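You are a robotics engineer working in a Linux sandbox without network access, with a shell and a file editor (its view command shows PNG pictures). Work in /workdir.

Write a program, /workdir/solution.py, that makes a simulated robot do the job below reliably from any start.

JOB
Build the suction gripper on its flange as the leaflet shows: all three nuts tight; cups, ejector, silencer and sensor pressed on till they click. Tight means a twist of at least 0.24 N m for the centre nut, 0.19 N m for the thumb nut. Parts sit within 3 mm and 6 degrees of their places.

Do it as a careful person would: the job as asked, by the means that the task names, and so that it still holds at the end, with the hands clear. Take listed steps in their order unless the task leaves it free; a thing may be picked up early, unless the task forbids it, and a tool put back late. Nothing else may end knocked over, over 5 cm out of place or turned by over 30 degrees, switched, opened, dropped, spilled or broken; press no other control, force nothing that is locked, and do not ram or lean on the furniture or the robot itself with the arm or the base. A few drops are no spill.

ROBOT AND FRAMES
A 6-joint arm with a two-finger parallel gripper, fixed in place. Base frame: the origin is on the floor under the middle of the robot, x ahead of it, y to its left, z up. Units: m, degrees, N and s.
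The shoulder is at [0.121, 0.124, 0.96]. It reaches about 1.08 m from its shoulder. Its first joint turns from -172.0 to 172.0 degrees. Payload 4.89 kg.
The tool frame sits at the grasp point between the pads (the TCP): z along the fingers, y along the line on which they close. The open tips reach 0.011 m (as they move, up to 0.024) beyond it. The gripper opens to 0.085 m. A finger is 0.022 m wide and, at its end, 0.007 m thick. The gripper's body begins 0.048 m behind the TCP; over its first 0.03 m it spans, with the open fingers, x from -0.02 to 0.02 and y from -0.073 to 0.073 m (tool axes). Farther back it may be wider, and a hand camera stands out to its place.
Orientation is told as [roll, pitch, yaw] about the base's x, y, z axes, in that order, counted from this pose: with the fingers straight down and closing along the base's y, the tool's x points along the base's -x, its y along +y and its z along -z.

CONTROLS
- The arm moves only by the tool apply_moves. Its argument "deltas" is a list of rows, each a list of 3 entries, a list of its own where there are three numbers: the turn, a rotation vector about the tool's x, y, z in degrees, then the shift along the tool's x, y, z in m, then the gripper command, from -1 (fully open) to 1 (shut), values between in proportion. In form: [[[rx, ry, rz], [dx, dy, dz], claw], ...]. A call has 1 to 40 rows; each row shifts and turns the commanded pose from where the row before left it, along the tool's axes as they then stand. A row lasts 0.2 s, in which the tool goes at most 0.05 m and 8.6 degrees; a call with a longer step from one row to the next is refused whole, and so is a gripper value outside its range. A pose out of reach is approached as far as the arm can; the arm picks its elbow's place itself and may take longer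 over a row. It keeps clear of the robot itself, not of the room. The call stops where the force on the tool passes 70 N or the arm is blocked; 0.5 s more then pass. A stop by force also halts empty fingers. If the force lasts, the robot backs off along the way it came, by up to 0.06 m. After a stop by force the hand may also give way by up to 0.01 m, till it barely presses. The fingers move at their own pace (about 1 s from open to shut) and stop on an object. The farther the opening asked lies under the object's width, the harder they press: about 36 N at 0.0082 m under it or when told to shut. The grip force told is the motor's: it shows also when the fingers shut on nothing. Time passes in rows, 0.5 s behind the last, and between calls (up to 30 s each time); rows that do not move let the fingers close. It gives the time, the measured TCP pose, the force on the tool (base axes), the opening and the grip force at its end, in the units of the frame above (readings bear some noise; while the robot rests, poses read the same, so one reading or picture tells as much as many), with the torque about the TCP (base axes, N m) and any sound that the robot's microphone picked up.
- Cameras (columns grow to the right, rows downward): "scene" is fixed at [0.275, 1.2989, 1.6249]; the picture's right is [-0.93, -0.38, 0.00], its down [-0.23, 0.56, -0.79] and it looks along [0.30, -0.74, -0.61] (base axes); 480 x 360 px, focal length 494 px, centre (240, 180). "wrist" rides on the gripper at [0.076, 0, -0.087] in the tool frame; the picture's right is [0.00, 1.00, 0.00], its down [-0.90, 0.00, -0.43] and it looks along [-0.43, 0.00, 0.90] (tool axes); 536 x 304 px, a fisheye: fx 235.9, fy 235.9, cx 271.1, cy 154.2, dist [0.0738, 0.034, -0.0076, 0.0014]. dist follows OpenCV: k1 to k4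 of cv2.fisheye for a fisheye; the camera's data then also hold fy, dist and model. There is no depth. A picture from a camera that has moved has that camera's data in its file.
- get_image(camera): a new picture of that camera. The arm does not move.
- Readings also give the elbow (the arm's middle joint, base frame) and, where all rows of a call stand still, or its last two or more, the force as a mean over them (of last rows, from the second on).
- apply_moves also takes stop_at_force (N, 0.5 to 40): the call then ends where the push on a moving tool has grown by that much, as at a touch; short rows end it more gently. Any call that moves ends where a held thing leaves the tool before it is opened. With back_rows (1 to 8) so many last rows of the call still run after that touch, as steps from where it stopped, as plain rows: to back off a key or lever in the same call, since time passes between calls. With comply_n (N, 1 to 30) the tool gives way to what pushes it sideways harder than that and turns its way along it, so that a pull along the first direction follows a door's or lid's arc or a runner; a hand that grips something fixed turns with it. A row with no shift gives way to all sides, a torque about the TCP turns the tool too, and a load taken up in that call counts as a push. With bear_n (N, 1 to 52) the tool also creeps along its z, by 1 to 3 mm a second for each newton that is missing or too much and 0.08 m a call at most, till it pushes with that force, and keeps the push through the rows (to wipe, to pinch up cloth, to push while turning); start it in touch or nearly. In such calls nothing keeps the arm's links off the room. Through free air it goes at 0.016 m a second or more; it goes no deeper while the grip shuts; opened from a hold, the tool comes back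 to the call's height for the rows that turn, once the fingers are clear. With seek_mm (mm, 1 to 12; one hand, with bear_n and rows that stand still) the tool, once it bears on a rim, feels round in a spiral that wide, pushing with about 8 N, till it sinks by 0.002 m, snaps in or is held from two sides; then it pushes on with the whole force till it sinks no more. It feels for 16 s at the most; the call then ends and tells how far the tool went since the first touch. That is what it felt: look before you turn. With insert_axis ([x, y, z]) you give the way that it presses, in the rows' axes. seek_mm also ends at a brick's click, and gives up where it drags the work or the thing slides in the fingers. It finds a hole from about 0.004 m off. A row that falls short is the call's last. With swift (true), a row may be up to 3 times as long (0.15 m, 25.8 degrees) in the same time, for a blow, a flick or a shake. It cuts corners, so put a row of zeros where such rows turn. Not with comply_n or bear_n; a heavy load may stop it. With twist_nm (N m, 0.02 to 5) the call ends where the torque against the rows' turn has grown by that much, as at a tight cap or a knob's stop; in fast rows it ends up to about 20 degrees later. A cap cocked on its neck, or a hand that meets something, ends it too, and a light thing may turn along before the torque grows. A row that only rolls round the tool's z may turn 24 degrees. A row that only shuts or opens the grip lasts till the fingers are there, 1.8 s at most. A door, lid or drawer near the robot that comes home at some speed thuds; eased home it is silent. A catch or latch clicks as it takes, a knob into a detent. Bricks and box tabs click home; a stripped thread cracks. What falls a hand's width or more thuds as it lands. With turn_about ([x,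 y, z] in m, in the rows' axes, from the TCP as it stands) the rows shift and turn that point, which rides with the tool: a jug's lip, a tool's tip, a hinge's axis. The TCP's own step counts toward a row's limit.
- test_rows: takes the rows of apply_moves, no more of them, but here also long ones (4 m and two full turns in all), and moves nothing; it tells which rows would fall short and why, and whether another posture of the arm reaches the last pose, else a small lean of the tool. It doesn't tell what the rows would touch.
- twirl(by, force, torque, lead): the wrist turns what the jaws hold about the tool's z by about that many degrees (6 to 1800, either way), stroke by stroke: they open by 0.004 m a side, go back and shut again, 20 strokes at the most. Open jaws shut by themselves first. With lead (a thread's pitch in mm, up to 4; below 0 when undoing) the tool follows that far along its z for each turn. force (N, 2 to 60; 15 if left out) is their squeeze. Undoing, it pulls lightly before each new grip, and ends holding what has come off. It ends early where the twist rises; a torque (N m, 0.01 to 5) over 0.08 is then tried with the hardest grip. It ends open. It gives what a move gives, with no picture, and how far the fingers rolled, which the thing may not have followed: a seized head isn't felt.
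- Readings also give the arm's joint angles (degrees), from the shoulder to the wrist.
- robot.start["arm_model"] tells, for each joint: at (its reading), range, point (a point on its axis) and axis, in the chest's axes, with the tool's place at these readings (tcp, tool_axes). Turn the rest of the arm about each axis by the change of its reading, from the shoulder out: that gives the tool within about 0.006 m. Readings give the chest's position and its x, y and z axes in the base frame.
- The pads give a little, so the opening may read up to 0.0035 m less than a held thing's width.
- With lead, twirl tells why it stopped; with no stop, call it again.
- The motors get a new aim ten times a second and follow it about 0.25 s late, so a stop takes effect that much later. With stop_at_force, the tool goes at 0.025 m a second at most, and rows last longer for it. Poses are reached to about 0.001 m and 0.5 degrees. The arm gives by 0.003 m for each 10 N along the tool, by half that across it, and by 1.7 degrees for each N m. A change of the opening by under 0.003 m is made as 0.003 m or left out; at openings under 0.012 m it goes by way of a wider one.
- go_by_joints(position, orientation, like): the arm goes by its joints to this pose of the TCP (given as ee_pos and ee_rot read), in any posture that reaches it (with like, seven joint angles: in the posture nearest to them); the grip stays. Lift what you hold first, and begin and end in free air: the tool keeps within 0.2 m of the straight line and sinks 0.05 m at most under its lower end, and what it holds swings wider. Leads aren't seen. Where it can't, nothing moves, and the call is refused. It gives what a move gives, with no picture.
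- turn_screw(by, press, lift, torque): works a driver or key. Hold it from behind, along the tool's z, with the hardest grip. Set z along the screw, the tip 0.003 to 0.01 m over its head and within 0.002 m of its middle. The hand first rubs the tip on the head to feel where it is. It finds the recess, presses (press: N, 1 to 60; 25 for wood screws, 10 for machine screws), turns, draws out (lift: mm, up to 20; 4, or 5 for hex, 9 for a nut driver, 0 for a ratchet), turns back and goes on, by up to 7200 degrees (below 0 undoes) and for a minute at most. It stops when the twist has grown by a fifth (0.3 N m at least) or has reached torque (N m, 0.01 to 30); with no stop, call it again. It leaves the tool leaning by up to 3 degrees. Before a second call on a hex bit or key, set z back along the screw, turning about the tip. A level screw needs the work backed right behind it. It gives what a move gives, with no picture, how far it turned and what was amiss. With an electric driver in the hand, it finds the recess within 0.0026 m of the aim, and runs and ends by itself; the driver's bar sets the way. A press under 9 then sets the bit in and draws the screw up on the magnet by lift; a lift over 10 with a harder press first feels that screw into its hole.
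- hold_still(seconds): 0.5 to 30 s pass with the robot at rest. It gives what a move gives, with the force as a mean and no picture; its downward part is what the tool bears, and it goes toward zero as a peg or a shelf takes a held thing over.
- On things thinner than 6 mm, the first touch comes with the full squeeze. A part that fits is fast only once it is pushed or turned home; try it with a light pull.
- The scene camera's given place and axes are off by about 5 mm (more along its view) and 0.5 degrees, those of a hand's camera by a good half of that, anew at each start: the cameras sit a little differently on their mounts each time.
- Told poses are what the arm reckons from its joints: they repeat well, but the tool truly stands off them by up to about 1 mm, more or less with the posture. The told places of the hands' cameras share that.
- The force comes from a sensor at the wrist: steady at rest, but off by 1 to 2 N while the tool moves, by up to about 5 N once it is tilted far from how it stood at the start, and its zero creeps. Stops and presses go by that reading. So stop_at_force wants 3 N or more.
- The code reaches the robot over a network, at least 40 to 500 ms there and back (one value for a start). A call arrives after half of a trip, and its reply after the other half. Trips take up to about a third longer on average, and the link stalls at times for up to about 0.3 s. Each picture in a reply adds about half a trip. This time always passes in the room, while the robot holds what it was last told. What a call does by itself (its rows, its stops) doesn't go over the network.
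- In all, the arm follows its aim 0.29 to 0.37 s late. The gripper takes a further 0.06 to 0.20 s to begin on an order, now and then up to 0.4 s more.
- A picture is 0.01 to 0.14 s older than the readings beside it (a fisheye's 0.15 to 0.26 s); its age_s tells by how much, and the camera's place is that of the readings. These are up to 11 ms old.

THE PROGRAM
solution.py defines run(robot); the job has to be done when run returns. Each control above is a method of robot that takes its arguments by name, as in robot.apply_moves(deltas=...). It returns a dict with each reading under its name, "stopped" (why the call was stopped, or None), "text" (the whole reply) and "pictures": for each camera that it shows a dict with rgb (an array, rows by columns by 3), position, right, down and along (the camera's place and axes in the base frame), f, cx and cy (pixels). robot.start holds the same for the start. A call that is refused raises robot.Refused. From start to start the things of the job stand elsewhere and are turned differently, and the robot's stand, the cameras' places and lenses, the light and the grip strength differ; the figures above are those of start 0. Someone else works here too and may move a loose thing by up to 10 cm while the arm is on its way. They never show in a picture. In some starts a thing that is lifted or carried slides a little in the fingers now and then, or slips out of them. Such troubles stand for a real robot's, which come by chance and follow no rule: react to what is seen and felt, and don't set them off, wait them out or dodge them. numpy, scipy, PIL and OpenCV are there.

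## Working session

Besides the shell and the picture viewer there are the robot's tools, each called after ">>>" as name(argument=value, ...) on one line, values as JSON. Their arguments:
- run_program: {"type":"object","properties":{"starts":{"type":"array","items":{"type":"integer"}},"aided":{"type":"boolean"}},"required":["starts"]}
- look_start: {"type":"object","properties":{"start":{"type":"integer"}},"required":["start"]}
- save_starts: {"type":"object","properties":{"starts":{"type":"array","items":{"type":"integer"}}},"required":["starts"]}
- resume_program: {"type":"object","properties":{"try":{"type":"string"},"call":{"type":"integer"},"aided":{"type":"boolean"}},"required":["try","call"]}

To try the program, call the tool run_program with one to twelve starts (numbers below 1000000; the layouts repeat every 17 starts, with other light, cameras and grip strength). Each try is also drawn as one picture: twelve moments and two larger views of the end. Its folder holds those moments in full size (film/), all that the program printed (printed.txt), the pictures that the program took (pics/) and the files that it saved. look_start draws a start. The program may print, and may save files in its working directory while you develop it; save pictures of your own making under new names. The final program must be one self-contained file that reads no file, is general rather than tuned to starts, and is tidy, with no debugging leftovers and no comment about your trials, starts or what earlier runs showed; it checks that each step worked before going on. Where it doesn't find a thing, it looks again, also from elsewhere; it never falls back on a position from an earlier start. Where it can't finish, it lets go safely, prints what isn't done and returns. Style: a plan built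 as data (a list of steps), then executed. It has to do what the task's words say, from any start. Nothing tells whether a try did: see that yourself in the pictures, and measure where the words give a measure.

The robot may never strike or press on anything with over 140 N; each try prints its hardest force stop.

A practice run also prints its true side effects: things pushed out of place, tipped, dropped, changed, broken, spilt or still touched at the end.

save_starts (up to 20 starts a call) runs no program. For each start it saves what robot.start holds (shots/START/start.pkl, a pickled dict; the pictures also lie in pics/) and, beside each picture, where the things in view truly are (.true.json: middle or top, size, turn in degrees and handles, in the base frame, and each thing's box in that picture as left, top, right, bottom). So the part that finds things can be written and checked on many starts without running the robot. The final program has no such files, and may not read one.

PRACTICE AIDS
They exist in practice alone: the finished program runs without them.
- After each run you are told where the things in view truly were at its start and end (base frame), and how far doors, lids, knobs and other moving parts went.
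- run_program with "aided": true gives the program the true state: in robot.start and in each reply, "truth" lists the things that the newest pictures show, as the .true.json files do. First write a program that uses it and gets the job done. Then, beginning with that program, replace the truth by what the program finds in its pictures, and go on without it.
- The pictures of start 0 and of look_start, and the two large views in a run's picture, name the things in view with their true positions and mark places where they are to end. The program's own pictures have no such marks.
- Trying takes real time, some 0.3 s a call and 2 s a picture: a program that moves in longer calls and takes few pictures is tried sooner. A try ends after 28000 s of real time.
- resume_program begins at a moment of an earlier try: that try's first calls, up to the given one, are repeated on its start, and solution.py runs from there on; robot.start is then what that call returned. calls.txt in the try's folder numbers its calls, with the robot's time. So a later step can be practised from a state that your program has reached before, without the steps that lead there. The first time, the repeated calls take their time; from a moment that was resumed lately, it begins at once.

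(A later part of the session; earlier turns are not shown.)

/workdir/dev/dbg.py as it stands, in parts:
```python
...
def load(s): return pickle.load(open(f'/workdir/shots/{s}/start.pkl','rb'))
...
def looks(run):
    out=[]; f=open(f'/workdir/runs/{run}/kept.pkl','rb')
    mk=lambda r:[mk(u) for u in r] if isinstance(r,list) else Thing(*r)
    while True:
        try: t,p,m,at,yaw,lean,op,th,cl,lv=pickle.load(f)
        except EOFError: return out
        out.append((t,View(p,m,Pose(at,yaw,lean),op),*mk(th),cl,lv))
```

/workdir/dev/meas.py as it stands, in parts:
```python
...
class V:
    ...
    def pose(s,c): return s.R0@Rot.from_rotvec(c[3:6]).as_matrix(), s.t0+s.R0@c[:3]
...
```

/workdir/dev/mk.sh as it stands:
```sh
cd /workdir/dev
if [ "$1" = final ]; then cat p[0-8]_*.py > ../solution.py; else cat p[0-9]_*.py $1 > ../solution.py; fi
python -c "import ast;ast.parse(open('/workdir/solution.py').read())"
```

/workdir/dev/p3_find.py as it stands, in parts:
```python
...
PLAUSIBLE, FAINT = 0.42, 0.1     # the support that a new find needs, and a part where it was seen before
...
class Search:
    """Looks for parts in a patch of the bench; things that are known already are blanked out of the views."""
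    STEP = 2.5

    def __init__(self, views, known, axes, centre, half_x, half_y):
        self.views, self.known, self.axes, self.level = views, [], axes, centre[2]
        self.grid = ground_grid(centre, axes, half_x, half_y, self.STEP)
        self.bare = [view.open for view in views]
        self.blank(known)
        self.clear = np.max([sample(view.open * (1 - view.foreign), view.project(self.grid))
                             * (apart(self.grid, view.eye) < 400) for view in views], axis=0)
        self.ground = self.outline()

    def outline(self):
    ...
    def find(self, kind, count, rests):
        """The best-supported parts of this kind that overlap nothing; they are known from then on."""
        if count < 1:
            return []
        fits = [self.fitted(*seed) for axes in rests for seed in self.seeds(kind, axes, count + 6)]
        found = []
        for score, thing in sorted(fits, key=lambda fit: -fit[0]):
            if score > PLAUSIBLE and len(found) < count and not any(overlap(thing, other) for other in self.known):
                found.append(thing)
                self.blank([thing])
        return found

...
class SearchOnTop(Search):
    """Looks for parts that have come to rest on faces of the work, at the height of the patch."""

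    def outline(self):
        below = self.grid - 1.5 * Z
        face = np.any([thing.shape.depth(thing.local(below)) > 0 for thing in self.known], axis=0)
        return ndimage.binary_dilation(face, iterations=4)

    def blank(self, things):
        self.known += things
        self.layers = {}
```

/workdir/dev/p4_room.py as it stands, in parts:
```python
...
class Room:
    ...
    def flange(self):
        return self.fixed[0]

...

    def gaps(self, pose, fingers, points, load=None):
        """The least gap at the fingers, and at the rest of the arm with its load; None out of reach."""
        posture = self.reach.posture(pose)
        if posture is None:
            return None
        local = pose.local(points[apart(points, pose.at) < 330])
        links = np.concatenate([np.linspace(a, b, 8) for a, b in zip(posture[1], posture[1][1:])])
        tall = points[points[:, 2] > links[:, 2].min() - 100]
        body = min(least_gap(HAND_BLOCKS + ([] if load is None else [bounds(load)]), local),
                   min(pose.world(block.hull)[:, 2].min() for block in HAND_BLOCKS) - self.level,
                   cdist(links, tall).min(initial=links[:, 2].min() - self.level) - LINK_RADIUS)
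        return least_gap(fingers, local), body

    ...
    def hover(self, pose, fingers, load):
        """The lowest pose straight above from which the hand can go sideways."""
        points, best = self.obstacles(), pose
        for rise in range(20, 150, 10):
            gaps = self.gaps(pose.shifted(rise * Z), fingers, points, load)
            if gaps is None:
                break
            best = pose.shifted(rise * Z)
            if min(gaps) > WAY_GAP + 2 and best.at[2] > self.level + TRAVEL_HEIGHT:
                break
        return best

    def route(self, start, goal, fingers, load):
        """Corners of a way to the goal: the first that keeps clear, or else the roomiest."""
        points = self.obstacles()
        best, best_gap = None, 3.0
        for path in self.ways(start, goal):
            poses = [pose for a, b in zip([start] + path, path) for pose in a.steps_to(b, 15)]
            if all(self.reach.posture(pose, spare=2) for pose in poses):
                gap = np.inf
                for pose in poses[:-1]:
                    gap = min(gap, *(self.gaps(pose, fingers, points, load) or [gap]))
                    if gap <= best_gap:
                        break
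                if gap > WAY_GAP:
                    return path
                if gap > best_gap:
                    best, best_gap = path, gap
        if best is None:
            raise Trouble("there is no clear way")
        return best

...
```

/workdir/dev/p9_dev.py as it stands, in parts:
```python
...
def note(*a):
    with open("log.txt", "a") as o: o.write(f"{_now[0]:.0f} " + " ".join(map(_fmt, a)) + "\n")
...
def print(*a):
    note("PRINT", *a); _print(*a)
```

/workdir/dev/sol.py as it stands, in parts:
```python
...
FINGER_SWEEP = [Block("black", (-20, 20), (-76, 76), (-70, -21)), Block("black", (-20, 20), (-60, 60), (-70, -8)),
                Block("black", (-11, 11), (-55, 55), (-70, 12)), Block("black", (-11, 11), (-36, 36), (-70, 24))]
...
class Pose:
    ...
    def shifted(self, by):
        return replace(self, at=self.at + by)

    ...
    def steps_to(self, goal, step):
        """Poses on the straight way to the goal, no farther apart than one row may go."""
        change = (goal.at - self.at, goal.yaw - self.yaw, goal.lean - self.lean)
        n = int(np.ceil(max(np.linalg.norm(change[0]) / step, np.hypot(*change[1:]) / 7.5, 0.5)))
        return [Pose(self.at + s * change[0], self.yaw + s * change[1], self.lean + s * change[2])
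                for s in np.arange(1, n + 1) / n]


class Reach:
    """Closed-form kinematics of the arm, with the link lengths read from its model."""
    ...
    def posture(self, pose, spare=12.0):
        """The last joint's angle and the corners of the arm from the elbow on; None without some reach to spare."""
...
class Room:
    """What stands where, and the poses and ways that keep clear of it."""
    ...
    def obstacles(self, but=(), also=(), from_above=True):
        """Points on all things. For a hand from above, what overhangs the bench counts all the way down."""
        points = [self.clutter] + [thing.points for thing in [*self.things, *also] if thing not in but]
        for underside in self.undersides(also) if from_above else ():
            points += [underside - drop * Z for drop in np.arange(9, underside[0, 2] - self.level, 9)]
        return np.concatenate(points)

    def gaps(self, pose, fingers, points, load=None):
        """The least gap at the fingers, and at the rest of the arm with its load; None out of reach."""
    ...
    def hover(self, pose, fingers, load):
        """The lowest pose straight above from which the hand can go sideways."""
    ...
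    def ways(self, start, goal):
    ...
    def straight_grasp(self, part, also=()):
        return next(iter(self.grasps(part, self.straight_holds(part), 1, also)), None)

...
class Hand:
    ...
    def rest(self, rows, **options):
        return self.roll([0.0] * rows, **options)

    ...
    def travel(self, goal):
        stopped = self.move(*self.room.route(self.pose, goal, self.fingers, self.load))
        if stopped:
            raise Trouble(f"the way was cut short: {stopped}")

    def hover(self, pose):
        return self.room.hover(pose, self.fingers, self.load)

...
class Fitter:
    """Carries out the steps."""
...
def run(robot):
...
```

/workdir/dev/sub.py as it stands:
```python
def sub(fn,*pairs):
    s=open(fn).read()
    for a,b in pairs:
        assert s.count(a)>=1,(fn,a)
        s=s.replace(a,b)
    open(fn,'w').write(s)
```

```bash
cd /workdir; for s in 25 18 19 20; do echo "== $s"; grep -E "PRINT|LOSE|RECOVER|TAKE OFF|stopped|LOOK|set_down|thud" runs/011_start$s/log.txt | cut -c1-170; grep feel runs/011_start$s/log.txt | awk '{printf "%s ", $NF}'; echo; grep -c "heard" runs/011_start$s/log.txt; done
```

```text
== 25
123     seek [0.1,0.7,-14.1] w 8.10 F [-0.2,0.2,1.]  stopped in row 3: it sank and 
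148   set_down cross arm <P [715.7,414.,770.] y16 L0>
173   set_down cup <P [445.6,194.1,776.4] y14 L0>
196   set_down sleeve <P [435.6,384.2,774.2] y35 L0>
223   set_down beam <P [775.6,318.6,766.8] y60 L0>
564     seek [-2.5,0.3,-5.2] w 23.10 F [0.6,-0.4,1.1]  stopped in row 3: it sank and 
1042 PRINT near right sleeve: there is no clear way
1042   RECOVER None
1051 PRINT near right sleeve: there is no clear way
1051   RECOVER None
1111     seek [0.,1.3,-7.5] w 29.30 F [1.,-0.1,1.5]  stopped in row 3: it sank and 
1150     seek [-0.1,2.1,-7.9] w 28.90 F [-0.1,-1.,1.5]  stopped in row 3: it sank and 
1239     seek [1.2,1.1,-9.] w 28.90 F [2.1,-0.4,-1.5]  stopped in row 3: it sank and 
1268     seek [0.6,0.2,-9.6] w 15.60 F [-0.4,0.,1.4]  stopped in row 3: it sank and 
1310     seek [-1.,2.,-8.2] w 27.90 F [0.4,-0.5,0.5]  stopped in row 3: it sank and 
1349     seek [-0.2,2.3,-7.1] w 17.20 F [0.5,-0.8,0.]  stopped in row 3: it sank and 
1358 PRINT The gripper is built.
1358   RECOVER None
0.10 -0.30 0.03 -0.10 -0.09 0.01 -0.10 -0.10 -0.30 -0.00 -0.30 -0.10 0.40 0.50 0.30 0.40 0.10 -0.20 0.20 
7
== 18
108     seek [0.,-1.8,-14.7] w 8.20 F [-0.2,0.2,0.8]  stopped in row 3: it sank and 
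144     seek [0.1,-0.4,-13.3] w 8.20 F [0.1,0.7,1.1]  stopped in row 3: it sank and 
174   set_down sleeve <P [504.9,265.8,774.1] y11 L0>
204   set_down sleeve <P [634.9,525.8,774.1] y35 L0>
246     seek [-0.2,-0.5,-28.8] w 36.00 F [-0.4,-0.2,-2.3]  stopped in row 3: it sank and 
504     seek [-1.1,-1.4,-12.1] w 22.10 F [0.5,0.3,0.7]  stopped in row 3: it sank and 
1018     seek [-2.1,-3.,-31.8] w 16.00 F [-0.6,0.5,-0.2]  stopped in row 3: it sank and 
1058     seek [2.3,-2.4,-33.2] w 15.30 F [-0.2,-0.3,0.7]  stopped in row 3: it sank and 
1095     seek [1.4,-1.8,-33.1] w 15.30 F [-0.6,0.4,1.2]  stopped in row 3: it sank and 
1131     seek [-1.5,-0.5,-8.3] w 28.90 F [-0.1,-1.1,1.8]  stopped in row 3: it sank and 
1178     seek [-2.8,-1.,-7.9] w 28.90 F [0.1,-0.2,2.3]  stopped in row 3: it sank and 
1250     seek [1.,-1.5,-9.3] w 28.90 F [0.5,0.7,0.5]  stopped in row 3: it sank and 
1394 PRINT The gripper is built.
1394   RECOVER None
-0.10 0.00 0.23 0.10 0.41 0.21 0.20 0.10 0.10 -0.00 0.20 -0.20 0.70 0.50 0.60 0.50 0.30 0.10 0.40 
7
== 19
106     seek [-2.1,0.3,-13.2] w 8.00 F [1.9,0.8,0.7]  stopped in row 3: it sank and 
144     seek [-1.5,-0.4,-14.2] w 8.00 F [-0.9,0.1,1.6]  stopped in row 3: it sank and 
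170   set_down thumb nut <P [596.1,465.,768.3] y34 L0>
204     seek [-0.7,-0.1,-29.5] w 36.00 F [-0.4,-0.3,-0.8]  stopped in row 3: it sank and 
929     seek [-0.6,-0.2,-31.2] w 15.10 F [2.2,-0.4,0.6]  stopped in row 3: it sank and 
1024   set_down sleeve <P [615.5,544.6,773.7] y36 L4>
1092     seek [-0.3,0.6,-5.4] w 29.20 F [0.,-1.3,2.5]  stopped in row 3: it sank and 
1130     seek [-1.,0.8,-8.3] w 29.20 F [0.4,2.,0.5]  stopped in row 3: it sank and 
1165     seek [-1.4,-0.4,-8.8] w 28.70 F [1.6,-0.5,-0.2]  stopped in row 3: it sank and 
1200     seek [-1.7,1.3,-9.1] w 29.20 F [2.3,-2.5,1.4]  stopped in row 3: it sank and 
1308     seek [-0.3,-0.1,-5.1] w 17.20 F [0.6,-1.4,2.8]  stopped in row 3: it sank and 
1320 PRINT The gripper is built.
1320   RECOVER None
-0.10 -0.30 0.23 -0.20 0.01 0.11 -0.10 -0.10 -0.40 -0.30 -0.30 -0.40 0.40 0.50 0.30 0.60 0.00 -0.10 -0.10 
7
== 20
92     seek [0.,0.2,-13.2] w 8.00 F [-0.1,0.1,1.8]  stopped in row 3: it sank and 
126     seek [-0.3,0.,-13.3] w 8.00 F [-0.5,-0.6,1.2]  stopped in row 3: it sank and 
147   set_down ejector <P [564.8,63.7,771.] y-1 L0>
176   set_down sleeve <P [655.1,493.6,773.6] y23 L0>
198   set_down sleeve <P [505.1,493.8,773.6] y30 L0>
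235     seek [-0.6,1.4,-30.2] w 36.10 F [-0.6,0.1,-2.5]  stopped in row 3: it sank and 
279     seek [-2.6,1.5,-7.] w 33.10 F [0.9,0.2,1.7]  stopped in row 3: it sank and 
485   set_down cup <P [638.6,62.8,775.8] y-13 L-24>
552     seek [0.,0.9,-11.7] w 22.00 F [0.1,-0.7,2.1]  stopped in row 3: it sank and 
596     seek [-2.1,1.,-5.2] w 24.70 F [1.3,-0.4,1.7]  stopped in row 3: it sank and 
1066     seek [-3.6,0.5,-31.8] w 15.20 F [2.,-0.2,0.3]  stopped in row 3: it sank and 
1104     seek [-3.5,2.5,-33.2] w 15.60 F [0.8,0.7,0.9]  stopped in row 3: it sank and 
1134     seek [0.4,-0.3,-6.1] w 28.90 F [0.9,0.7,2.8]  stopped in row 3: it sank and 
1176     seek [-1.1,3.6,-7.3] w 29.30 F [0.5,0.1,3.5]  stopped in row 3: it sank and 
1218     seek [-1.1,2.8,-7.5] w 28.90 F [0.8,-0.2,2.4]  stopped in row 3: it sank and 
1256     seek [-2.6,3.2,-9.1] w 28.90 F [1.3,-0.4,1.5]  stopped in row 3: it sank and 
1286     seek [-0.2,0.,-9.9] w 15.60 F [1.2,0.8,2.5]  stopped in row 3: it sank and 
1324     seek [-1.8,1.,-9.8] w 28.10 F [0.5,0.7,1.5]  stopped in row 3: it sank and 
1362     seek [-1.4,1.5,-5.5] w 17.50 F [0.5,-0.3,2.]  stopped in row 3: it sank and 
1373 PRINT The gripper is built.
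1373   RECOVER None
0.00 0.20 0.33 0.20 0.31 0.41 0.20 -0.10 -0.00 -0.00 -0.10 0.10 0.70 0.60 0.60 0.90 0.40 0.30 0.30 
7
```

View /workdir/runs/011_start25/film.png

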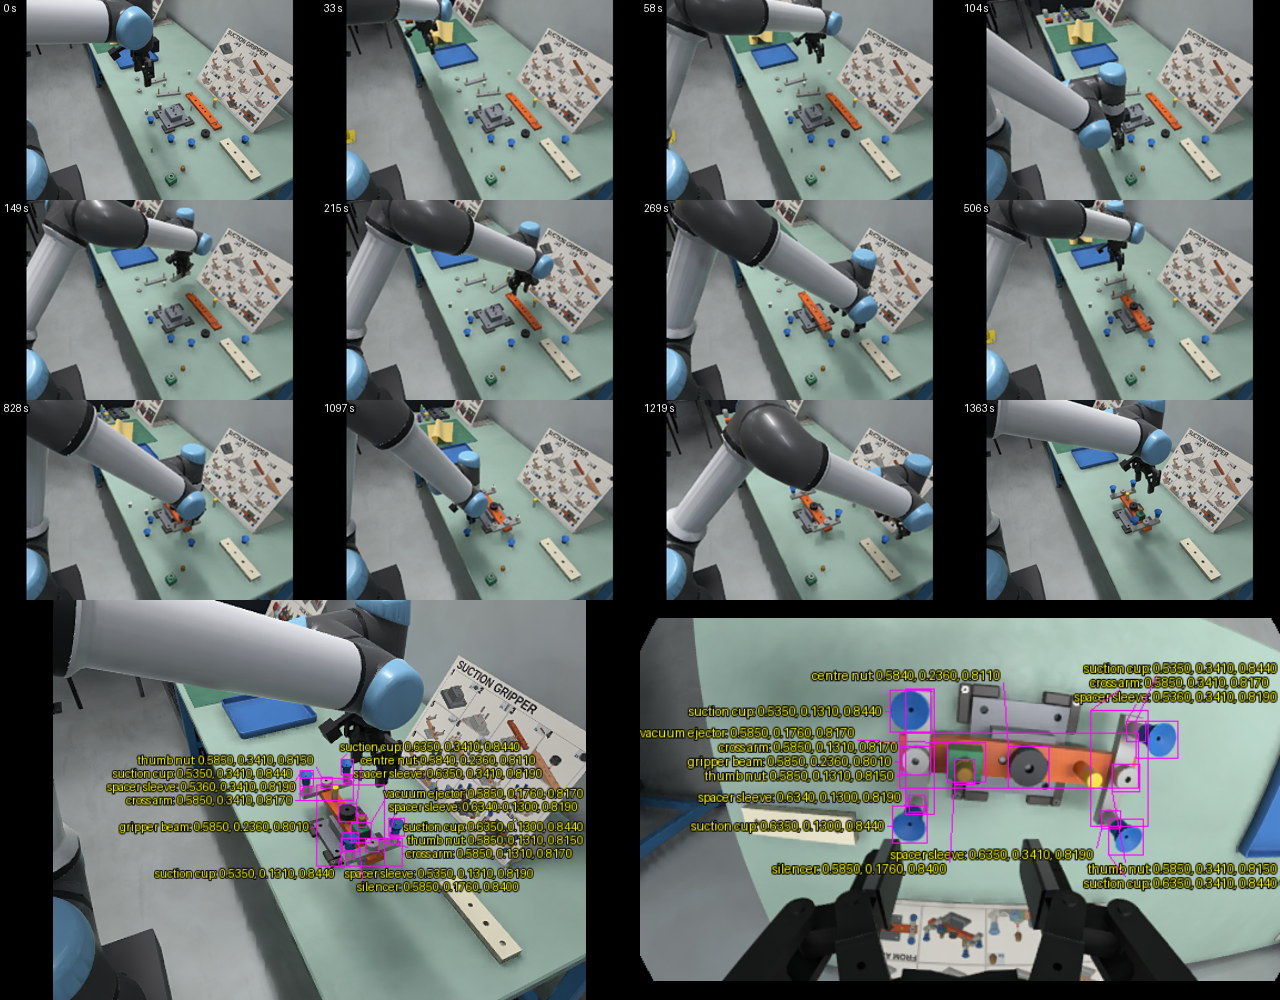

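```bash
cd /workdir; awk '$1>=1015 && $1<=1085' runs/011_start25/log.txt | cut -c1-200; echo; awk '$1>=480' runs/011_start20/log.txt | grep -v twirl | cut -c1-170
```

```text
1017   grip sleeve <G L0 c0> w 15.60 off [0.4,0.,-0.3]
1028   lowered [-0.3,0.5,-0.3] w 15.60
1038   feel sleeve -0.30 
1038 STEP near right sleeve
1042   confirm sleeve <sleeve [821.,501.5,740.] t0> [-0.5,-0.2,0.] 0.42
1042 PRINT near right sleeve: there is no clear way
1042   RECOVER None
1051   confirm sleeve <sleeve [821.1,501.7,740.] t0> [0.,0.1,0.] 0.36
1051 PRINT near right sleeve: there is no clear way
1051   RECOVER None
1060   confirm sleeve <sleeve [820.7,501.4,740.] t0> [-0.4,-0.3,0.] 0.36
1066   grip sleeve <G L0 c0> w 16.00 off [-0.3,-0.5,-0.]
1076   lowered [-0.5,0.4,-0.2] w 16.00

480   grip cup <G L-24 c15 SIDE> w 24.30 off [-0.4,-0.1,0.2]
485   set_down cup <P [638.6,62.8,775.8] y-13 L-24>
498   confirm cross arm <cross arm [769.9,324.5,739.4] t0> [0.3,0.2,0.] 0.83
505   grip cross arm <G L0 c0> w 22.00 off [-0.3,0.1,-0.1]
514   lowered [0.2,0.3,0.2] w 22.00
522   feel cross arm 0.31 
527   measure cross arm [0.5,-0.5,0.] 0.12
527 STEP right cross arm
532   confirm cross arm <cross arm [686.6,630.,739.4] t0> [0.4,0.6,0.] 0.82
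539   grip cross arm <G L0 c0> w 22.00 off [-0.,-0.6,-0.2]
552     seek [0.,0.9,-11.7] w 22.00 F [0.1,-0.7,2.1]  stopped in row 3: it sank and 
552   lowered [-0.6,1.1,0.2] w 22.00
561   feel cross arm 0.41 
565   measure cross arm [-0.7,0.,0.] -0.03
565 STEP left thumb nut
572   confirm thumb nut <thumb nut [440.6,453.,739.4] t0> [0.,0.1,0.] 0.55
579   grip thumb nut <G L0 c0> w 24.70 off [0.4,-0.2,0.6]
596     seek [-2.1,1.,-5.2] w 24.70 F [1.3,-0.4,1.7]  stopped in row 3: it sank and 
596   lowered [-2.,1.4,5.6] w 24.70
770   feel thumb nut 0.20 
775   measure cross arm [-0.9,-0.1,0.] -0.03
775 STEP right thumb nut
781   confirm thumb nut <thumb nut [431.3,723.1,739.4] t0> [0.2,-0.1,0.] 0.60
788   grip thumb nut <G L0 c0> w 23.20 off [0.3,0.3,0.3]
798   lowered [-0.2,0.8,6.1] w 23.20
970   feel thumb nut -0.10 
974   measure cross arm [-0.,-0.3,0.] 0.19
974 STEP far left sleeve
981   confirm sleeve <sleeve [573.3,489.1,739.4] t0> [-0.2,-0.,0.] 0.71
988   grip sleeve <G L0 c0> w 15.20 off [-0.1,0.,-0.2]
997   lowered [-0.2,0.2,0.] w 15.20
1007   feel sleeve -0.00 
1007 STEP near left sleeve
1012   confirm sleeve <sleeve [504.9,492.7,739.4] t0> [0.,0.,0.] 0.68
1019   grip sleeve <G L0 c0> w 15.60 off [-0.1,0.3,-0.]
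1028   lowered [0.4,0.4,-0.1] w 15.20
1038   feel sleeve -0.00 
1038 STEP far right sleeve
1042   confirm sleeve <sleeve [655.6,491.9,739.5] t1> [-0.4,0.1,0.] 0.70
1048   grip sleeve <G L0 c0> w 15.20 off [0.3,-0.4,-0.]
1066     seek [-3.6,0.5,-31.8] w 15.20 F [2.,-0.2,0.3]  stopped in row 3: it sank and 
1066   lowered [-3.2,1.2,-0.2] w 15.20
1075   feel sleeve -0.10 
1075 STEP near right sleeve
1081   confirm sleeve <sleeve [716.6,554.5,739.4] t0> [-0.3,-0.3,0.] 0.74
1088   grip sleeve <G L0 c0> w 15.60 off [-0.1,-0.6,-0.1]
1104     seek [-3.5,2.5,-33.2] w 15.60 F [0.8,0.7,0.9]  stopped in row 3: it sank and 
1104   lowered [-3.2,2.6,0.] w 15.60
1114   feel sleeve 0.10 
1114 STEP far left cup
1119   confirm cup <cup [765.9,244.6,739.4] t0> [-0.3,-0.2,0.] 0.79
1125   grip cup <G L0 c0> w 23.90 off [-0.1,0.1,0.7]
1134     seek [0.4,-0.3,-6.1] w 28.90 F [0.9,0.7,2.8]  stopped in row 3: it sank and 
1134   lowered [0.4,0.,1.] w 28.90
1137     heard snap
1137     bear28 [0.2,0.3,-1.4] w 28.90 F [-4.9,-1.,27.7]  
1147   feel cup 0.70 
1147 STEP near left cup
1153   confirm cup <cup [633.9,61.5,739.5] t0> [-1.4,-1.9,0.] 0.82
1160   grip cup <G L0 c0> w 24.30 off [-0.2,0.8,0.4]
1176     seek [-1.1,3.6,-7.3] w 29.30 F [0.5,0.1,3.5]  stopped in row 3: it sank and 
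1176   lowered [-1.,3.,1.7] w 29.30
1178     heard snap
1178     bear28 [1.8,0.7,-3.] w 29.30 F [0.2,-1.6,26.]  
1188   feel cup 0.60 
1188 STEP far right cup
1194   confirm cup <cup [636.7,-88.1,739.4] t0> [-0.4,0.2,0.] 0.82
1201   grip cup <G L0 c0> w 23.90 off [-0.6,-0.3,0.5]
1218     seek [-1.1,2.8,-7.5] w 28.90 F [0.8,-0.2,2.4]  stopped in row 3: it sank and 
1218   lowered [-0.9,1.7,0.9] w 28.90
1220     heard snap
1220     bear28 [0.,0.,-1.8] w 28.90 F [-4.6,0.1,26.1]  
1229   feel cup 0.60 
1229 STEP near right cup
1234   confirm cup <cup [853.,4.9,739.4] t0> [-0.2,0.5,0.] 0.82
1241   grip cup <G L0 c0> w 23.90 off [0.4,-0.2,0.6]
1256     heard snap
1256     seek [-2.6,3.2,-9.1] w 28.90 F [1.3,-0.4,1.5]  stopped in row 3: it sank and 
1256   lowered [-2.3,2.6,-0.2] w 28.90
1264   feel cup 0.90 
1264 STEP sensor
1268   confirm sensor <sensor [467.4,74.5,739.4] t0> [-0.2,-0.1,0.] 0.37
1274   grip sensor <G L0 c0> w 16.00 off [0.,0.,-0.3]
1286     seek [-0.2,0.,-9.9] w 15.60 F [1.2,0.8,2.5]  stopped in row 3: it sank and 
1286   lowered [0.1,0.9,1.3] w 15.60
1288     heard snap
1288     bear28 [0.2,0.7,-2.8] w 16.00 F [-4.4,-1.,26.1]  
1298   feel sensor 0.40 
1298 STEP ejector
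1303   confirm ejector <ejector [566.1,62.8,739.4] t0> [0.1,-0.3,0.] 0.82
1310   grip ejector <G L0 c0> w 28.10 off [0.6,0.3,-0.3]
1324     seek [-1.8,1.,-9.8] w 28.10 F [0.5,0.7,1.5]  stopped in row 3: it sank and 
1324   lowered [-1.5,1.3,1.3] w 28.10
1326     heard snap
1326     bear28 [-0.2,0.1,-1.3] w 28.10 F [-5.6,-0.9,26.9]  
1336   feel ejector 0.30 
1336 STEP silencer
1342   confirm silencer <silencer [466.9,-19.8,739.4] t0> [0.2,0.3,0.] 0.68
1349   grip silencer <G L0 c0> w 17.50 off [0.7,0.3,-1.]
1362     seek [-1.4,1.5,-5.5] w 17.50 F [0.5,-0.3,2.]  stopped in row 3: it sank and 
1362   lowered [-1.3,1.6,1.6] w 17.50
1364     heard snap
1364     bear28 [0.1,-0.3,-1.2] w 17.50 F [-6.3,-1.5,29.3]  
1373   feel silencer 0.30 
1373 PRINT The gripper is built.
1373   RECOVER None
```

```bash
cd /workdir; cat dev/dbg.py; cat dev/v6.py; head -c 1500 runs/011_start20/calls.txt; ls runs/011_start20
```

```text
import sys,pickle,glob,json,time,os
sys.path.insert(0,'/workdir/dev')
src=''.join(open(f).read() for f in sorted(glob.glob('/workdir/dev/p[0-8]_*.py')))
open('/workdir/dev/sol.py','w').write(src)
from sol import *
def load(s): return pickle.load(open(f'/workdir/shots/{s}/start.pkl','rb'))
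def draw(view,things,others=(),k=2,crop=None,mask=True,label=None):
    im=np.array(view.picture['rgb'])[...,::-1].copy()
    if mask: im[view.open<1]=im[view.open<1]*.7+np.array([50,0,0])
    x0=y0=0
    if crop is not None:
        c,h=crop; x0,y0=int(c[0]-h),int(c[1]-h); im=cv2.getRectSubPix(im,(2*h,2*h),(x0+h-.5,y0+h-.5))
    im=cv2.resize(im,None,fx=k,fy=k,interpolation=cv2.INTER_CUBIC)
    for t in things:
        P,n=view.outline(t,[o for o in others if o is not t])
        for p in view.project(P): cv2.circle(im,(int(round((p[0]-x0+.5)*k-.5)),int(round((p[1]-y0+.5)*k-.5))),1 if k>2.5 else 0,(0,0,255) if t.kind!='beam' else (255,255,0),-1)
    if label: cv2.putText(im,label,(3,14),0,.45,(0,255,255),1)
    return im
def sheet(ims,cols,path='/workdir/tmp/a.png'):
    h=max(i.shape[0] for i in ims);w=max(i.shape[1] for i in ims)
    ims=[cv2.copyMakeBorder(i,0,h-i.shape[0],0,w-i.shape[1],0) for i in ims]
    ims=ims+[ims[0]*0]*(-len(ims)%cols); cv2.imwrite(path,np.vstack([np.hstack(ims[i:i+cols]) for i in range(0,len(ims),cols)]))
def kept(run):
    out=[]; f=open(f'/workdir/runs/{run}/kept.pkl','rb')
    mk=lambda r:[mk(u) for u in r] if isinstance(r,list) else Thing(*r)
    while True:
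        try: n,p,m,at,yaw,lean,op,th=pickle.load(f)
        except EOFError: return out
        out.append((n,View(p,m,Pose(at,yaw,lean),op),mk(th)))
def pics(run,mount):
    out=[]
    for j in sorted(glob.glob(f'/workdir/runs/{run}/pics/*wrist.json')):
        p=json.load(open(j)); p['rgb']=cv2.imread(j[:-4]+'png')[...,::-1]; out.append(p)
    return out

def looks(run):
    out=[]; f=open(f'/workdir/runs/{run}/kept.pkl','rb')
    mk=lambda r:[mk(u) for u in r] if isinstance(r,list) else Thing(*r)
    while True:
        try: t,p,m,at,yaw,lean,op,th,cl,lv=pickle.load(f)
        except EOFError: return out
        out.append((t,View(p,m,Pose(at,yaw,lean),op),*mk(th),cl,lv))
from dbg import *
L=looks(sys.argv[1]); t0,t1=map(float,sys.argv[2:4]); kind=sys.argv[4] if len(sys.argv)>4 else None
ims=[draw(v,[p for p in loose if kind in (None,p.kind) and apart(p.middle,v.eye)<350],k=1,mask=False,label=f'{t:.0f}') for t,v,loose,fixed,cl,lv in L if t0<=t<=t1]
sheet(ims[:12],3); print(len(ims))
1 0.1 s get_image
2 2.0 s apply_moves
3 3.0 s apply_moves
4 3.1 s get_image
5 7.6 s apply_moves
6 8.5 s apply_moves
7 8.6 s get_image
8 14.3 s apply_moves
9 15.2 s apply_moves
10 15.3 s get_image
11 18.6 s apply_moves
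12 19.5 s apply_moves
13 19.6 s get_image
14 22.4 s apply_moves
15 23.4 s apply_moves
16 25.6 s apply_moves
17 26.8 s apply_moves
18 30.9 s apply_moves
19 32.8 s apply_moves
20 32.9 s get_image
21 34.7 s apply_moves
22 35.6 s apply_moves
23 35.8 s get_image
24 37.6 s apply_moves
25 38.5 s apply_moves
26 38.7 s get_image
27 40.6 s apply_moves
28 41.6 s apply_moves
29 41.7 s get_image
30 43.6 s apply_moves
31 44.5 s apply_moves
32 44.6 s get_image
33 46.7 s apply_moves
34 47.6 s apply_moves
35 47.7 s get_image
36 49.6 s apply_moves
37 50.5 s apply_moves
38 50.6 s get_image
39 52.6 s apply_moves
40 53.6 s apply_moves
41 53.7 s get_image
42 56.4 s apply_moves
43 58.2 s apply_moves
44 58.4 s get_image
45 60.3 s apply_moves
46 61.3 s apply_moves
47 61.4 s get_image
48 72.0 s apply_moves
49 73.0 s apply_moves
50 73.1 s get_image
51 75.3 s apply_moves
52 78.6 s apply_moves
53 80.2 s apply_moves
54 81.5 s apply_moves
55 85.8 s apply_moves
56 86.7 s apply_moves
57 88.9 s apply_moves
58 92.3 s apply_moves
59 93.5 s apply_moves
60 94.6 s apply_moves
61 96.4 s apply_moves
62 98.3 s apply_moves
63 100.0 s apply_moves
64 101.2 s apply_moves
65 106.2 s apply_moves
66 107.2 s apply_moves
67 107.3 s get_image
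68 109.5 s apply_moves
69 112.6 s apply_moves
70 114.2 s apply_moves
71calls.txt
film
film.png
kept.pkl
log.txt
pics
printed.txt
solution.py
```

```bash
cd /workdir/dev; cat > t12.py <<'EOF'
from dbg import *
def room_at(run,t0,start=0):
    L=looks(run); t,v,loose,fixed,cl,lv=min(L,key=lambda l:abs(l[0]-t0))
    s=int(run.split('start')[1])
    try: st=load(s)
    except Exception: st=load(s%17)
    room=Room(Reach(st)); room.loose,room.fixed,room.clutter,room.level=loose,fixed,cl,lv
    return room,v
if __name__=='__main__':
  for t0 in (1042,1051,1060):
    room,v=room_at('011_start25',t0)
    part=[p for p in room.loose if p.kind=='sleeve'][0]
    g=room.straight_grasp(part)
    print(v.tool.at.round(),v.tool.yaw,v.tool.lean, room.reach.posture(v.tool,spare=0)[0], g.pose.at.round(),g.pose.yaw,g.cost, room.gaps(v.tool,FINGER_SWEEP,room.obstacles()))
    h=room.hover(g.entry,FINGER_SWEEP,None); print('hover',h.at.round(),room.gaps(h,FINGER_SWEEP,room.obstacles()))
    for path in room.ways(v.tool,h):
        poses=[pose for a,b in zip([v.tool]+path,path) for pose in a.steps_to(b,15)]
        print(len(path),[int(bool(room.reach.posture(p,spare=2))) for p in poses], min(min(room.gaps(p,FINGER_SWEEP,room.obstacles()) or [99]) for p in poses))
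EOF
python t12.py; ls ../shots
```

```text
[820. 501. 823.] 25.027834731054952 8.000095284521382 -0.09888230455993116 [822. 502. 774.] 24.92337936602406 0.05557886747323836 (np.float64(26.28737134024936), 40.0)
hover [822. 502. 774.] (np.float64(-10.907508215201108), np.float64(19.72210566263381))
1 [1, 1, 1, 1] -10.907508215201108
3 [1, 1, 1, 1, 1, 1, 1] -10.907508215201108
3 [1, 1, 1, 1, 1, 1, 1, 1, 1, 1, 1, 1, 1, 1, 1, 1, 1, 1, 1, 1, 1, 1, 1, 1, 1, 1, 1, 1, 1, 1, 1, 1, 1, 1] -10.97192234755152
5 [1, 1, 1, 1, 1, 1, 1, 1, 1, 1, 1, 1, 1, 1, 1, 1, 1, 1, 1, 1, 1, 1, 1, 1, 1, 1, 1, 1, 1, 1, 1, 1, 1, 1, 1, 1, 1, 1, 1] -10.97192234755152
3 [1, 1, 1, 1, 1, 1, 1, 1, 1] -10.907508215201108
3 [1, 1, 1, 1, 1, 1, 1, 1, 1, 1, 1, 1, 1, 1, 1, 1, 1, 1, 1, 1, 1, 1, 1, 1, 1, 1, 1, 1, 1, 1, 1, 1, 1, 1, 1] -10.907508215201108
5 [1, 1, 1, 1, 1, 1, 1, 1, 1, 1, 1, 1, 1, 1, 1, 1, 1, 1, 1, 1, 1, 1, 1, 1, 1, 1, 1, 1, 1, 1, 1, 1, 1, 1, 1, 1, 1, 1, 1, 1, 1] -10.907508215201108
3 [1, 1, 1, 1, 1, 0, 1, 1, 1, 1, 1, 1, 1] -10.907508215201108
3 [1, 1, 1, 1, 1, 1, 1, 1, 1, 1, 1, 1, 1, 1, 1, 1, 1, 1, 1, 1, 1, 1, 1, 1, 1, 1, 1, 1, 1, 1, 1, 1, 1, 1, 1] -10.907508215201108
5 [1, 1, 1, 1, 1, 1, 1, 1, 1, 1, 1, 1, 1, 1, 1, 1, 1, 1, 1, 1, 1, 1, 1, 1, 1, 1, 1, 1, 1, 1, 1, 1, 1, 1, 1, 1, 1, 0, 1, 1, 1, 1, 1, 1, 1] -10.907508215201108
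3 [1, 1, 1, 1, 1, 1, 1, 0, 0, 0, 0, 1, 1, 1, 1, 1, 1, 1] -10.907508215201108
3 [1, 1, 1, 1, 1, 1, 1, 1, 1, 1, 1, 1, 1, 1, 1, 1, 1, 1, 1, 1, 1, 1, 1, 1, 1, 1, 1, 1, 1, 1, 1, 1, 1, 1, 1, 1, 1, 1] -10.907508215201108
5 [1, 1, 1, 1, 1, 1, 1, 1, 1, 1, 1, 1, 1, 1, 1, 1, 1, 1, 1, 1, 1, 1, 1, 1, 1, 1, 1, 1, 1, 1, 1, 1, 1, 1, 1, 1, 1, 1, 1, 0, 0, 0, 0, 1, 1, 1, 1, 1, 1, 1] -10.907508215201108
3 [1, 1, 1, 1, 1, 1, 1, 1, 1, 1, 0, 0, 0, 0, 0, 0, 0, 0, 1, 1, 1, 1, 1, 1, 1] -10.907508215201108
3 [1, 1, 1, 1, 1, 1, 1, 1, 1, 1, 1, 1, 1, 1, 1, 1, 1, 1, 1, 1, 1, 1, 1, 1, 1, 1, 1, 1, 1, 1, 1, 1, 1, 1, 1, 1, 1, 1, 1, 1] -10.907508215201108
5 [1, 1, 1, 1, 1, 1, 1, 1, 1, 1, 1, 1, 1, 1, 1, 1, 1, 1, 1, 1, 1, 1, 1, 1, 1, 1, 1, 1, 1, 1, 1, 1, 1, 1, 1, 1, 1, 1, 1, 1, 1, 1, 0, 0, 0, 0, 0, 0, 0, 0, 1, 1, 1, 1, 1, 1, 1] -10.907508215201108
[821. 501. 823.] 25.086601368097547 7.700022966173208 -0.17215762358532066 [821. 502. 774.] 24.92601513843833 0.011652559999643593 (np.float64(25.601438920212335), 40.0)
hover [821. 502. 774.] (np.float64(-10.907911466066047), np.float64(19.941737200001782))
1 [1, 1, 1, 1] -10.907911466066047
3 [1, 1, 1, 1, 1, 1, 1] -10.907911466066047
3 [1, 1, 1, 1, 1, 1, 1, 1, 1, 1, 1, 1, 1, 1, 1, 1, 1, 1, 1, 1, 1, 1, 1, 1, 1, 1, 1, 1, 1, 1, 1, 1, 1, 1] -10.963430315603379
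5 [1, 1, 1, 1, 1, 1, 1, 1, 1, 1, 1, 1, 1, 1, 1, 1, 1, 1, 1, 1, 1, 1, 1, 1, 1, 1, 1, 1, 1, 1, 1, 1, 1, 1, 1, 1, 1, 1, 1] -10.963430315603379
3 [1, 1, 1, 1, 1, 1, 1, 1, 1] -10.907911466066047
3 [1, 1, 1, 1, 1, 1, 1, 1, 1, 1, 1, 1, 1, 1, 1, 1, 1, 1, 1, 1, 1, 1, 1, 1, 1, 1, 1, 1, 1, 1, 1, 1, 1, 1, 1] -10.907911466066047
5 [1, 1, 1, 1, 1, 1, 1, 1, 1, 1, 1, 1, 1, 1, 1, 1, 1, 1, 1, 1, 1, 1, 1, 1, 1, 1, 1, 1, 1, 1, 1, 1, 1, 1, 1, 1, 1, 1, 1, 1, 1] -10.907911466066047
3 [1, 1, 1, 1, 1, 0, 1, 1, 1, 1, 1, 1, 1] -10.907911466066047
3 [1, 1, 1, 1, 1, 1, 1, 1, 1, 1, 1, 1, 1, 1, 1, 1, 1, 1, 1, 1, 1, 1, 1, 1, 1, 1, 1, 1, 1, 1, 1, 1, 1, 1, 1] -10.907911466066047
5 [1, 1, 1, 1, 1, 1, 1, 1, 1, 1, 1, 1, 1, 1, 1, 1, 1, 1, 1, 1, 1, 1, 1, 1, 1, 1, 1, 1, 1, 1, 1, 1, 1, 1, 1, 1, 1, 0, 1, 1, 1, 1, 1, 1, 1] -10.907911466066047
3 [1, 1, 1, 1, 1, 1, 1, 0, 0, 0, 0, 1, 1, 1, 1, 1, 1, 1] -10.907911466066047
3 [1, 1, 1, 1, 1, 1, 1, 1, 1, 1, 1, 1, 1, 1, 1, 1, 1, 1, 1, 1, 1, 1, 1, 1, 1, 1, 1, 1, 1, 1, 1, 1, 1, 1, 1, 1, 1, 1] -10.907911466066047
5 [1, 1, 1, 1, 1, 1, 1, 1, 1, 1, 1, 1, 1, 1, 1, 1, 1, 1, 1, 1, 1, 1, 1, 1, 1, 1, 1, 1, 1, 1, 1, 1, 1, 1, 1, 1, 1, 1, 1, 0, 0, 0, 0, 1, 1, 1, 1, 1, 1, 1] -10.907911466066047
3 [1, 1, 1, 1, 1, 1, 1, 1, 1, 1, 0, 0, 0, 0, 0, 0, 0, 0, 1, 1, 1, 1, 1, 1, 1] -10.907911466066047
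3 [1, 1, 1, 1, 1, 1, 1, 1, 1, 1, 1, 1, 1, 1, 1, 1, 1, 1, 1, 1, 1, 1, 1, 1, 1, 1, 1, 1, 1, 1, 1, 1, 1, 1, 1, 1, 1, 1, 1, 1, 1] -10.907911466066047
5 [1, 1, 1, 1, 1, 1, 1, 1, 1, 1, 1, 1, 1, 1, 1, 1, 1, 1, 1, 1, 1, 1, 1, 1, 1, 1, 1, 1, 1, 1, 1, 1, 1, 1, 1, 1, 1, 1, 1, 1, 1, 1, 0, 0, 0, 0, 0, 0, 0, 0, 1, 1, 1, 1, 1, 1, 1] -10.907911466066047
[821. 501. 823.] 24.699999999999992 8.199999999999998 0.2168340182395903 [821. 502. 774.] 24.93361815816652 6.939255938292494e-18 (np.float64(25.879970114141173), 40.0)
hover [821. 502. 774.] (np.float64(-10.909003977060767), np.float64(20.022181141600516))
1 [1, 1, 1, 1] -10.909003977060767
3 [1, 1, 1, 1, 1, 1, 1] -10.909003977060767
3 [1, 1, 1, 1, 1, 1, 1, 1, 1, 1, 1, 1, 1, 1, 1, 1, 1, 1, 1, 1, 1, 1, 1, 1, 1, 1, 1, 1, 1, 1, 1, 1, 1, 1] -10.909003977060767
5 [1, 1, 1, 1, 1, 1, 1, 1, 1, 1, 1, 1, 1, 1, 1, 1, 1, 1, 1, 1, 1, 1, 1, 1, 1, 1, 1, 1, 1, 1, 1, 1, 1, 1, 1, 1, 1, 1, 1] -10.909003977060767
3 [1, 1, 1, 1, 1, 1, 1, 1, 1] -10.909003977060767
3 [1, 1, 1, 1, 1, 1, 1, 1, 1, 1, 1, 1, 1, 1, 1, 1, 1, 1, 1, 1, 1, 1, 1, 1, 1, 1, 1, 1, 1, 1, 1, 1, 1, 1, 1] -10.909003977060767
5 [1, 1, 1, 1, 1, 1, 1, 1, 1, 1, 1, 1, 1, 1, 1, 1, 1, 1, 1, 1, 1, 1, 1, 1, 1, 1, 1, 1, 1, 1, 1, 1, 1, 1, 1, 1, 1, 1, 1, 1, 1] -10.909003977060767
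3 [1, 1, 1, 1, 1, 0, 1, 1, 1, 1, 1, 1, 1] -10.909003977060767
3 [1, 1, 1, 1, 1, 1, 1, 1, 1, 1, 1, 1, 1, 1, 1, 1, 1, 1, 1, 1, 1, 1, 1, 1, 1, 1, 1, 1, 1, 1, 1, 1, 1, 1, 1] -10.909003977060767
5 [1, 1, 1, 1, 1, 1, 1, 1, 1, 1, 1, 1, 1, 1, 1, 1, 1, 1, 1, 1, 1, 1, 1, 1, 1, 1, 1, 1, 1, 1, 1, 1, 1, 1, 1, 1, 1, 0, 1, 1, 1, 1, 1, 1, 1] -10.909003977060767
3 [1, 1, 1, 1, 1, 1, 1, 0, 0, 0, 0, 1, 1, 1, 1, 1, 1, 1] -10.909003977060767
3 [1, 1, 1, 1, 1, 1, 1, 1, 1, 1, 1, 1, 1, 1, 1, 1, 1, 1, 1, 1, 1, 1, 1, 1, 1, 1, 1, 1, 1, 1, 1, 1, 1, 1, 1, 1, 1, 1] -10.909003977060767
5 [1, 1, 1, 1, 1, 1, 1, 1, 1, 1, 1, 1, 1, 1, 1, 1, 1, 1, 1, 1, 1, 1, 1, 1, 1, 1, 1, 1, 1, 1, 1, 1, 1, 1, 1, 1, 1, 1, 1, 0, 0, 0, 0, 1, 1, 1, 1, 1, 1, 1] -10.909003977060767
3 [1, 1, 1, 1, 1, 1, 1, 1, 1, 1, 0, 0, 0, 0, 0, 0, 0, 0, 1, 1, 1, 1, 1, 1, 1] -10.909003977060767
3 [1, 1, 1, 1, 1, 1, 1, 1, 1, 1, 1, 1, 1, 1, 1, 1, 1, 1, 1, 1, 1, 1, 1, 1, 1, 1, 1, 1, 1, 1, 1, 1, 1, 1, 1, 1, 1, 1, 1, 1, 1] -10.909003977060767
5 [1, 1, 1, 1, 1, 1, 1, 1, 1, 1, 1, 1, 1, 1, 1, 1, 1, 1, 1, 1, 1, 1, 1, 1, 1, 1, 1, 1, 1, 1, 1, 1, 1, 1, 1, 1, 1, 1, 1, 1, 1, 1, 0, 0, 0, 0, 0, 0, 0, 0, 1, 1, 1, 1, 1, 1, 1] -10.909003977060767
0
1
10
11
12
13
14
15
16
2
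3
4
5
6
7
8
9
```

```bash
cd /workdir/dev; python - <<'EOF'
from sub import sub
sub('p4_room.py',
('''    def gaps(self, pose, fingers, points, load=None):
        """The least gap at the fingers, and at the rest of the arm with its load; None out of reach."""
        posture = self.reach.posture(pose)
''','''    def gaps(self, pose, fingers, points, load=None, spare=12.0):
        """The least gap at the fingers, and at the rest of the arm with its load; None out of reach."""
        posture = self.reach.posture(pose, spare)
'''),
('''            gaps = self.gaps(pose.shifted(rise * Z), fingers, points, load)
''','''            gaps = self.gaps(pose.shifted(rise * Z), fingers, points, load, spare=3)
'''),
('''gap = min(gap, *(self.gaps(pose, fingers, points, load) or [gap]))''','''gap = min(gap, *self.gaps(pose, fingers, points, load, spare=2))'''))
sub('p3_find.py',
('''    STEP = 2.5

''','''    STEP = 2.5
    ENOUGH = PLAUSIBLE

'''),
('if score > PLAUSIBLE and len(found)','if score > self.ENOUGH and len(found)'),
('''at the height of the patch."""

''','''at the height of the patch."""
    ENOUGH = 0.8 * PLAUSIBLE

'''))
EOF
python t12.py | grep -E "hover|^1 "
cat > f1.py <<'EOF'


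import random as _random
_rng = _random.Random()
_put = Fitter.put_on
_dropped = set()
def _drop(self, step, seat):
    hand = self.hand
    if not _dropped:
        _rng.seed(round(self.room.flange.origin[0] * 100)); _dropped.add(None)
    if step.title not in _dropped and _rng.random() < 0.4:
        s = _rng.random() * 0.75
        p = hand.pose
        at = p.at + s * (seat.middle - p.at) * (1, 1, 0)
        goal = hand.hover(replace(p, at=at - 20 * Z))
        if self.room.reach.posture(goal): hand.travel(goal)
        note("  DROP", step.kind, s, hand.held)
        claw = 1 - 2 * (hand.opening + 14) / 85
        r = hand.robot.apply_moves(deltas=[[[0, 0, 0], [0, 0, 0], max(claw, -1)]] * 5)
        note("    heard", r.get("heard"))
        hand.robot.apply_moves(deltas=[[[0, 0, 0], [0, 0, 0], 1]])
        _dropped.add(step.title)
        hand.rest(1)
    _dropped.add(step.title)
    return _put(self, step, seat)
Fitter.put_on = _drop
EOF
sh mk.sh f1.py
```

```text
hover [822. 502. 844.] None
1 [1, 1] 29.108284649296937
hover [821. 502. 844.] None
1 [1, 1] 28.9500115166515
hover [821. 502. 844.] None
1 [1, 1] 29.102221664803853
```

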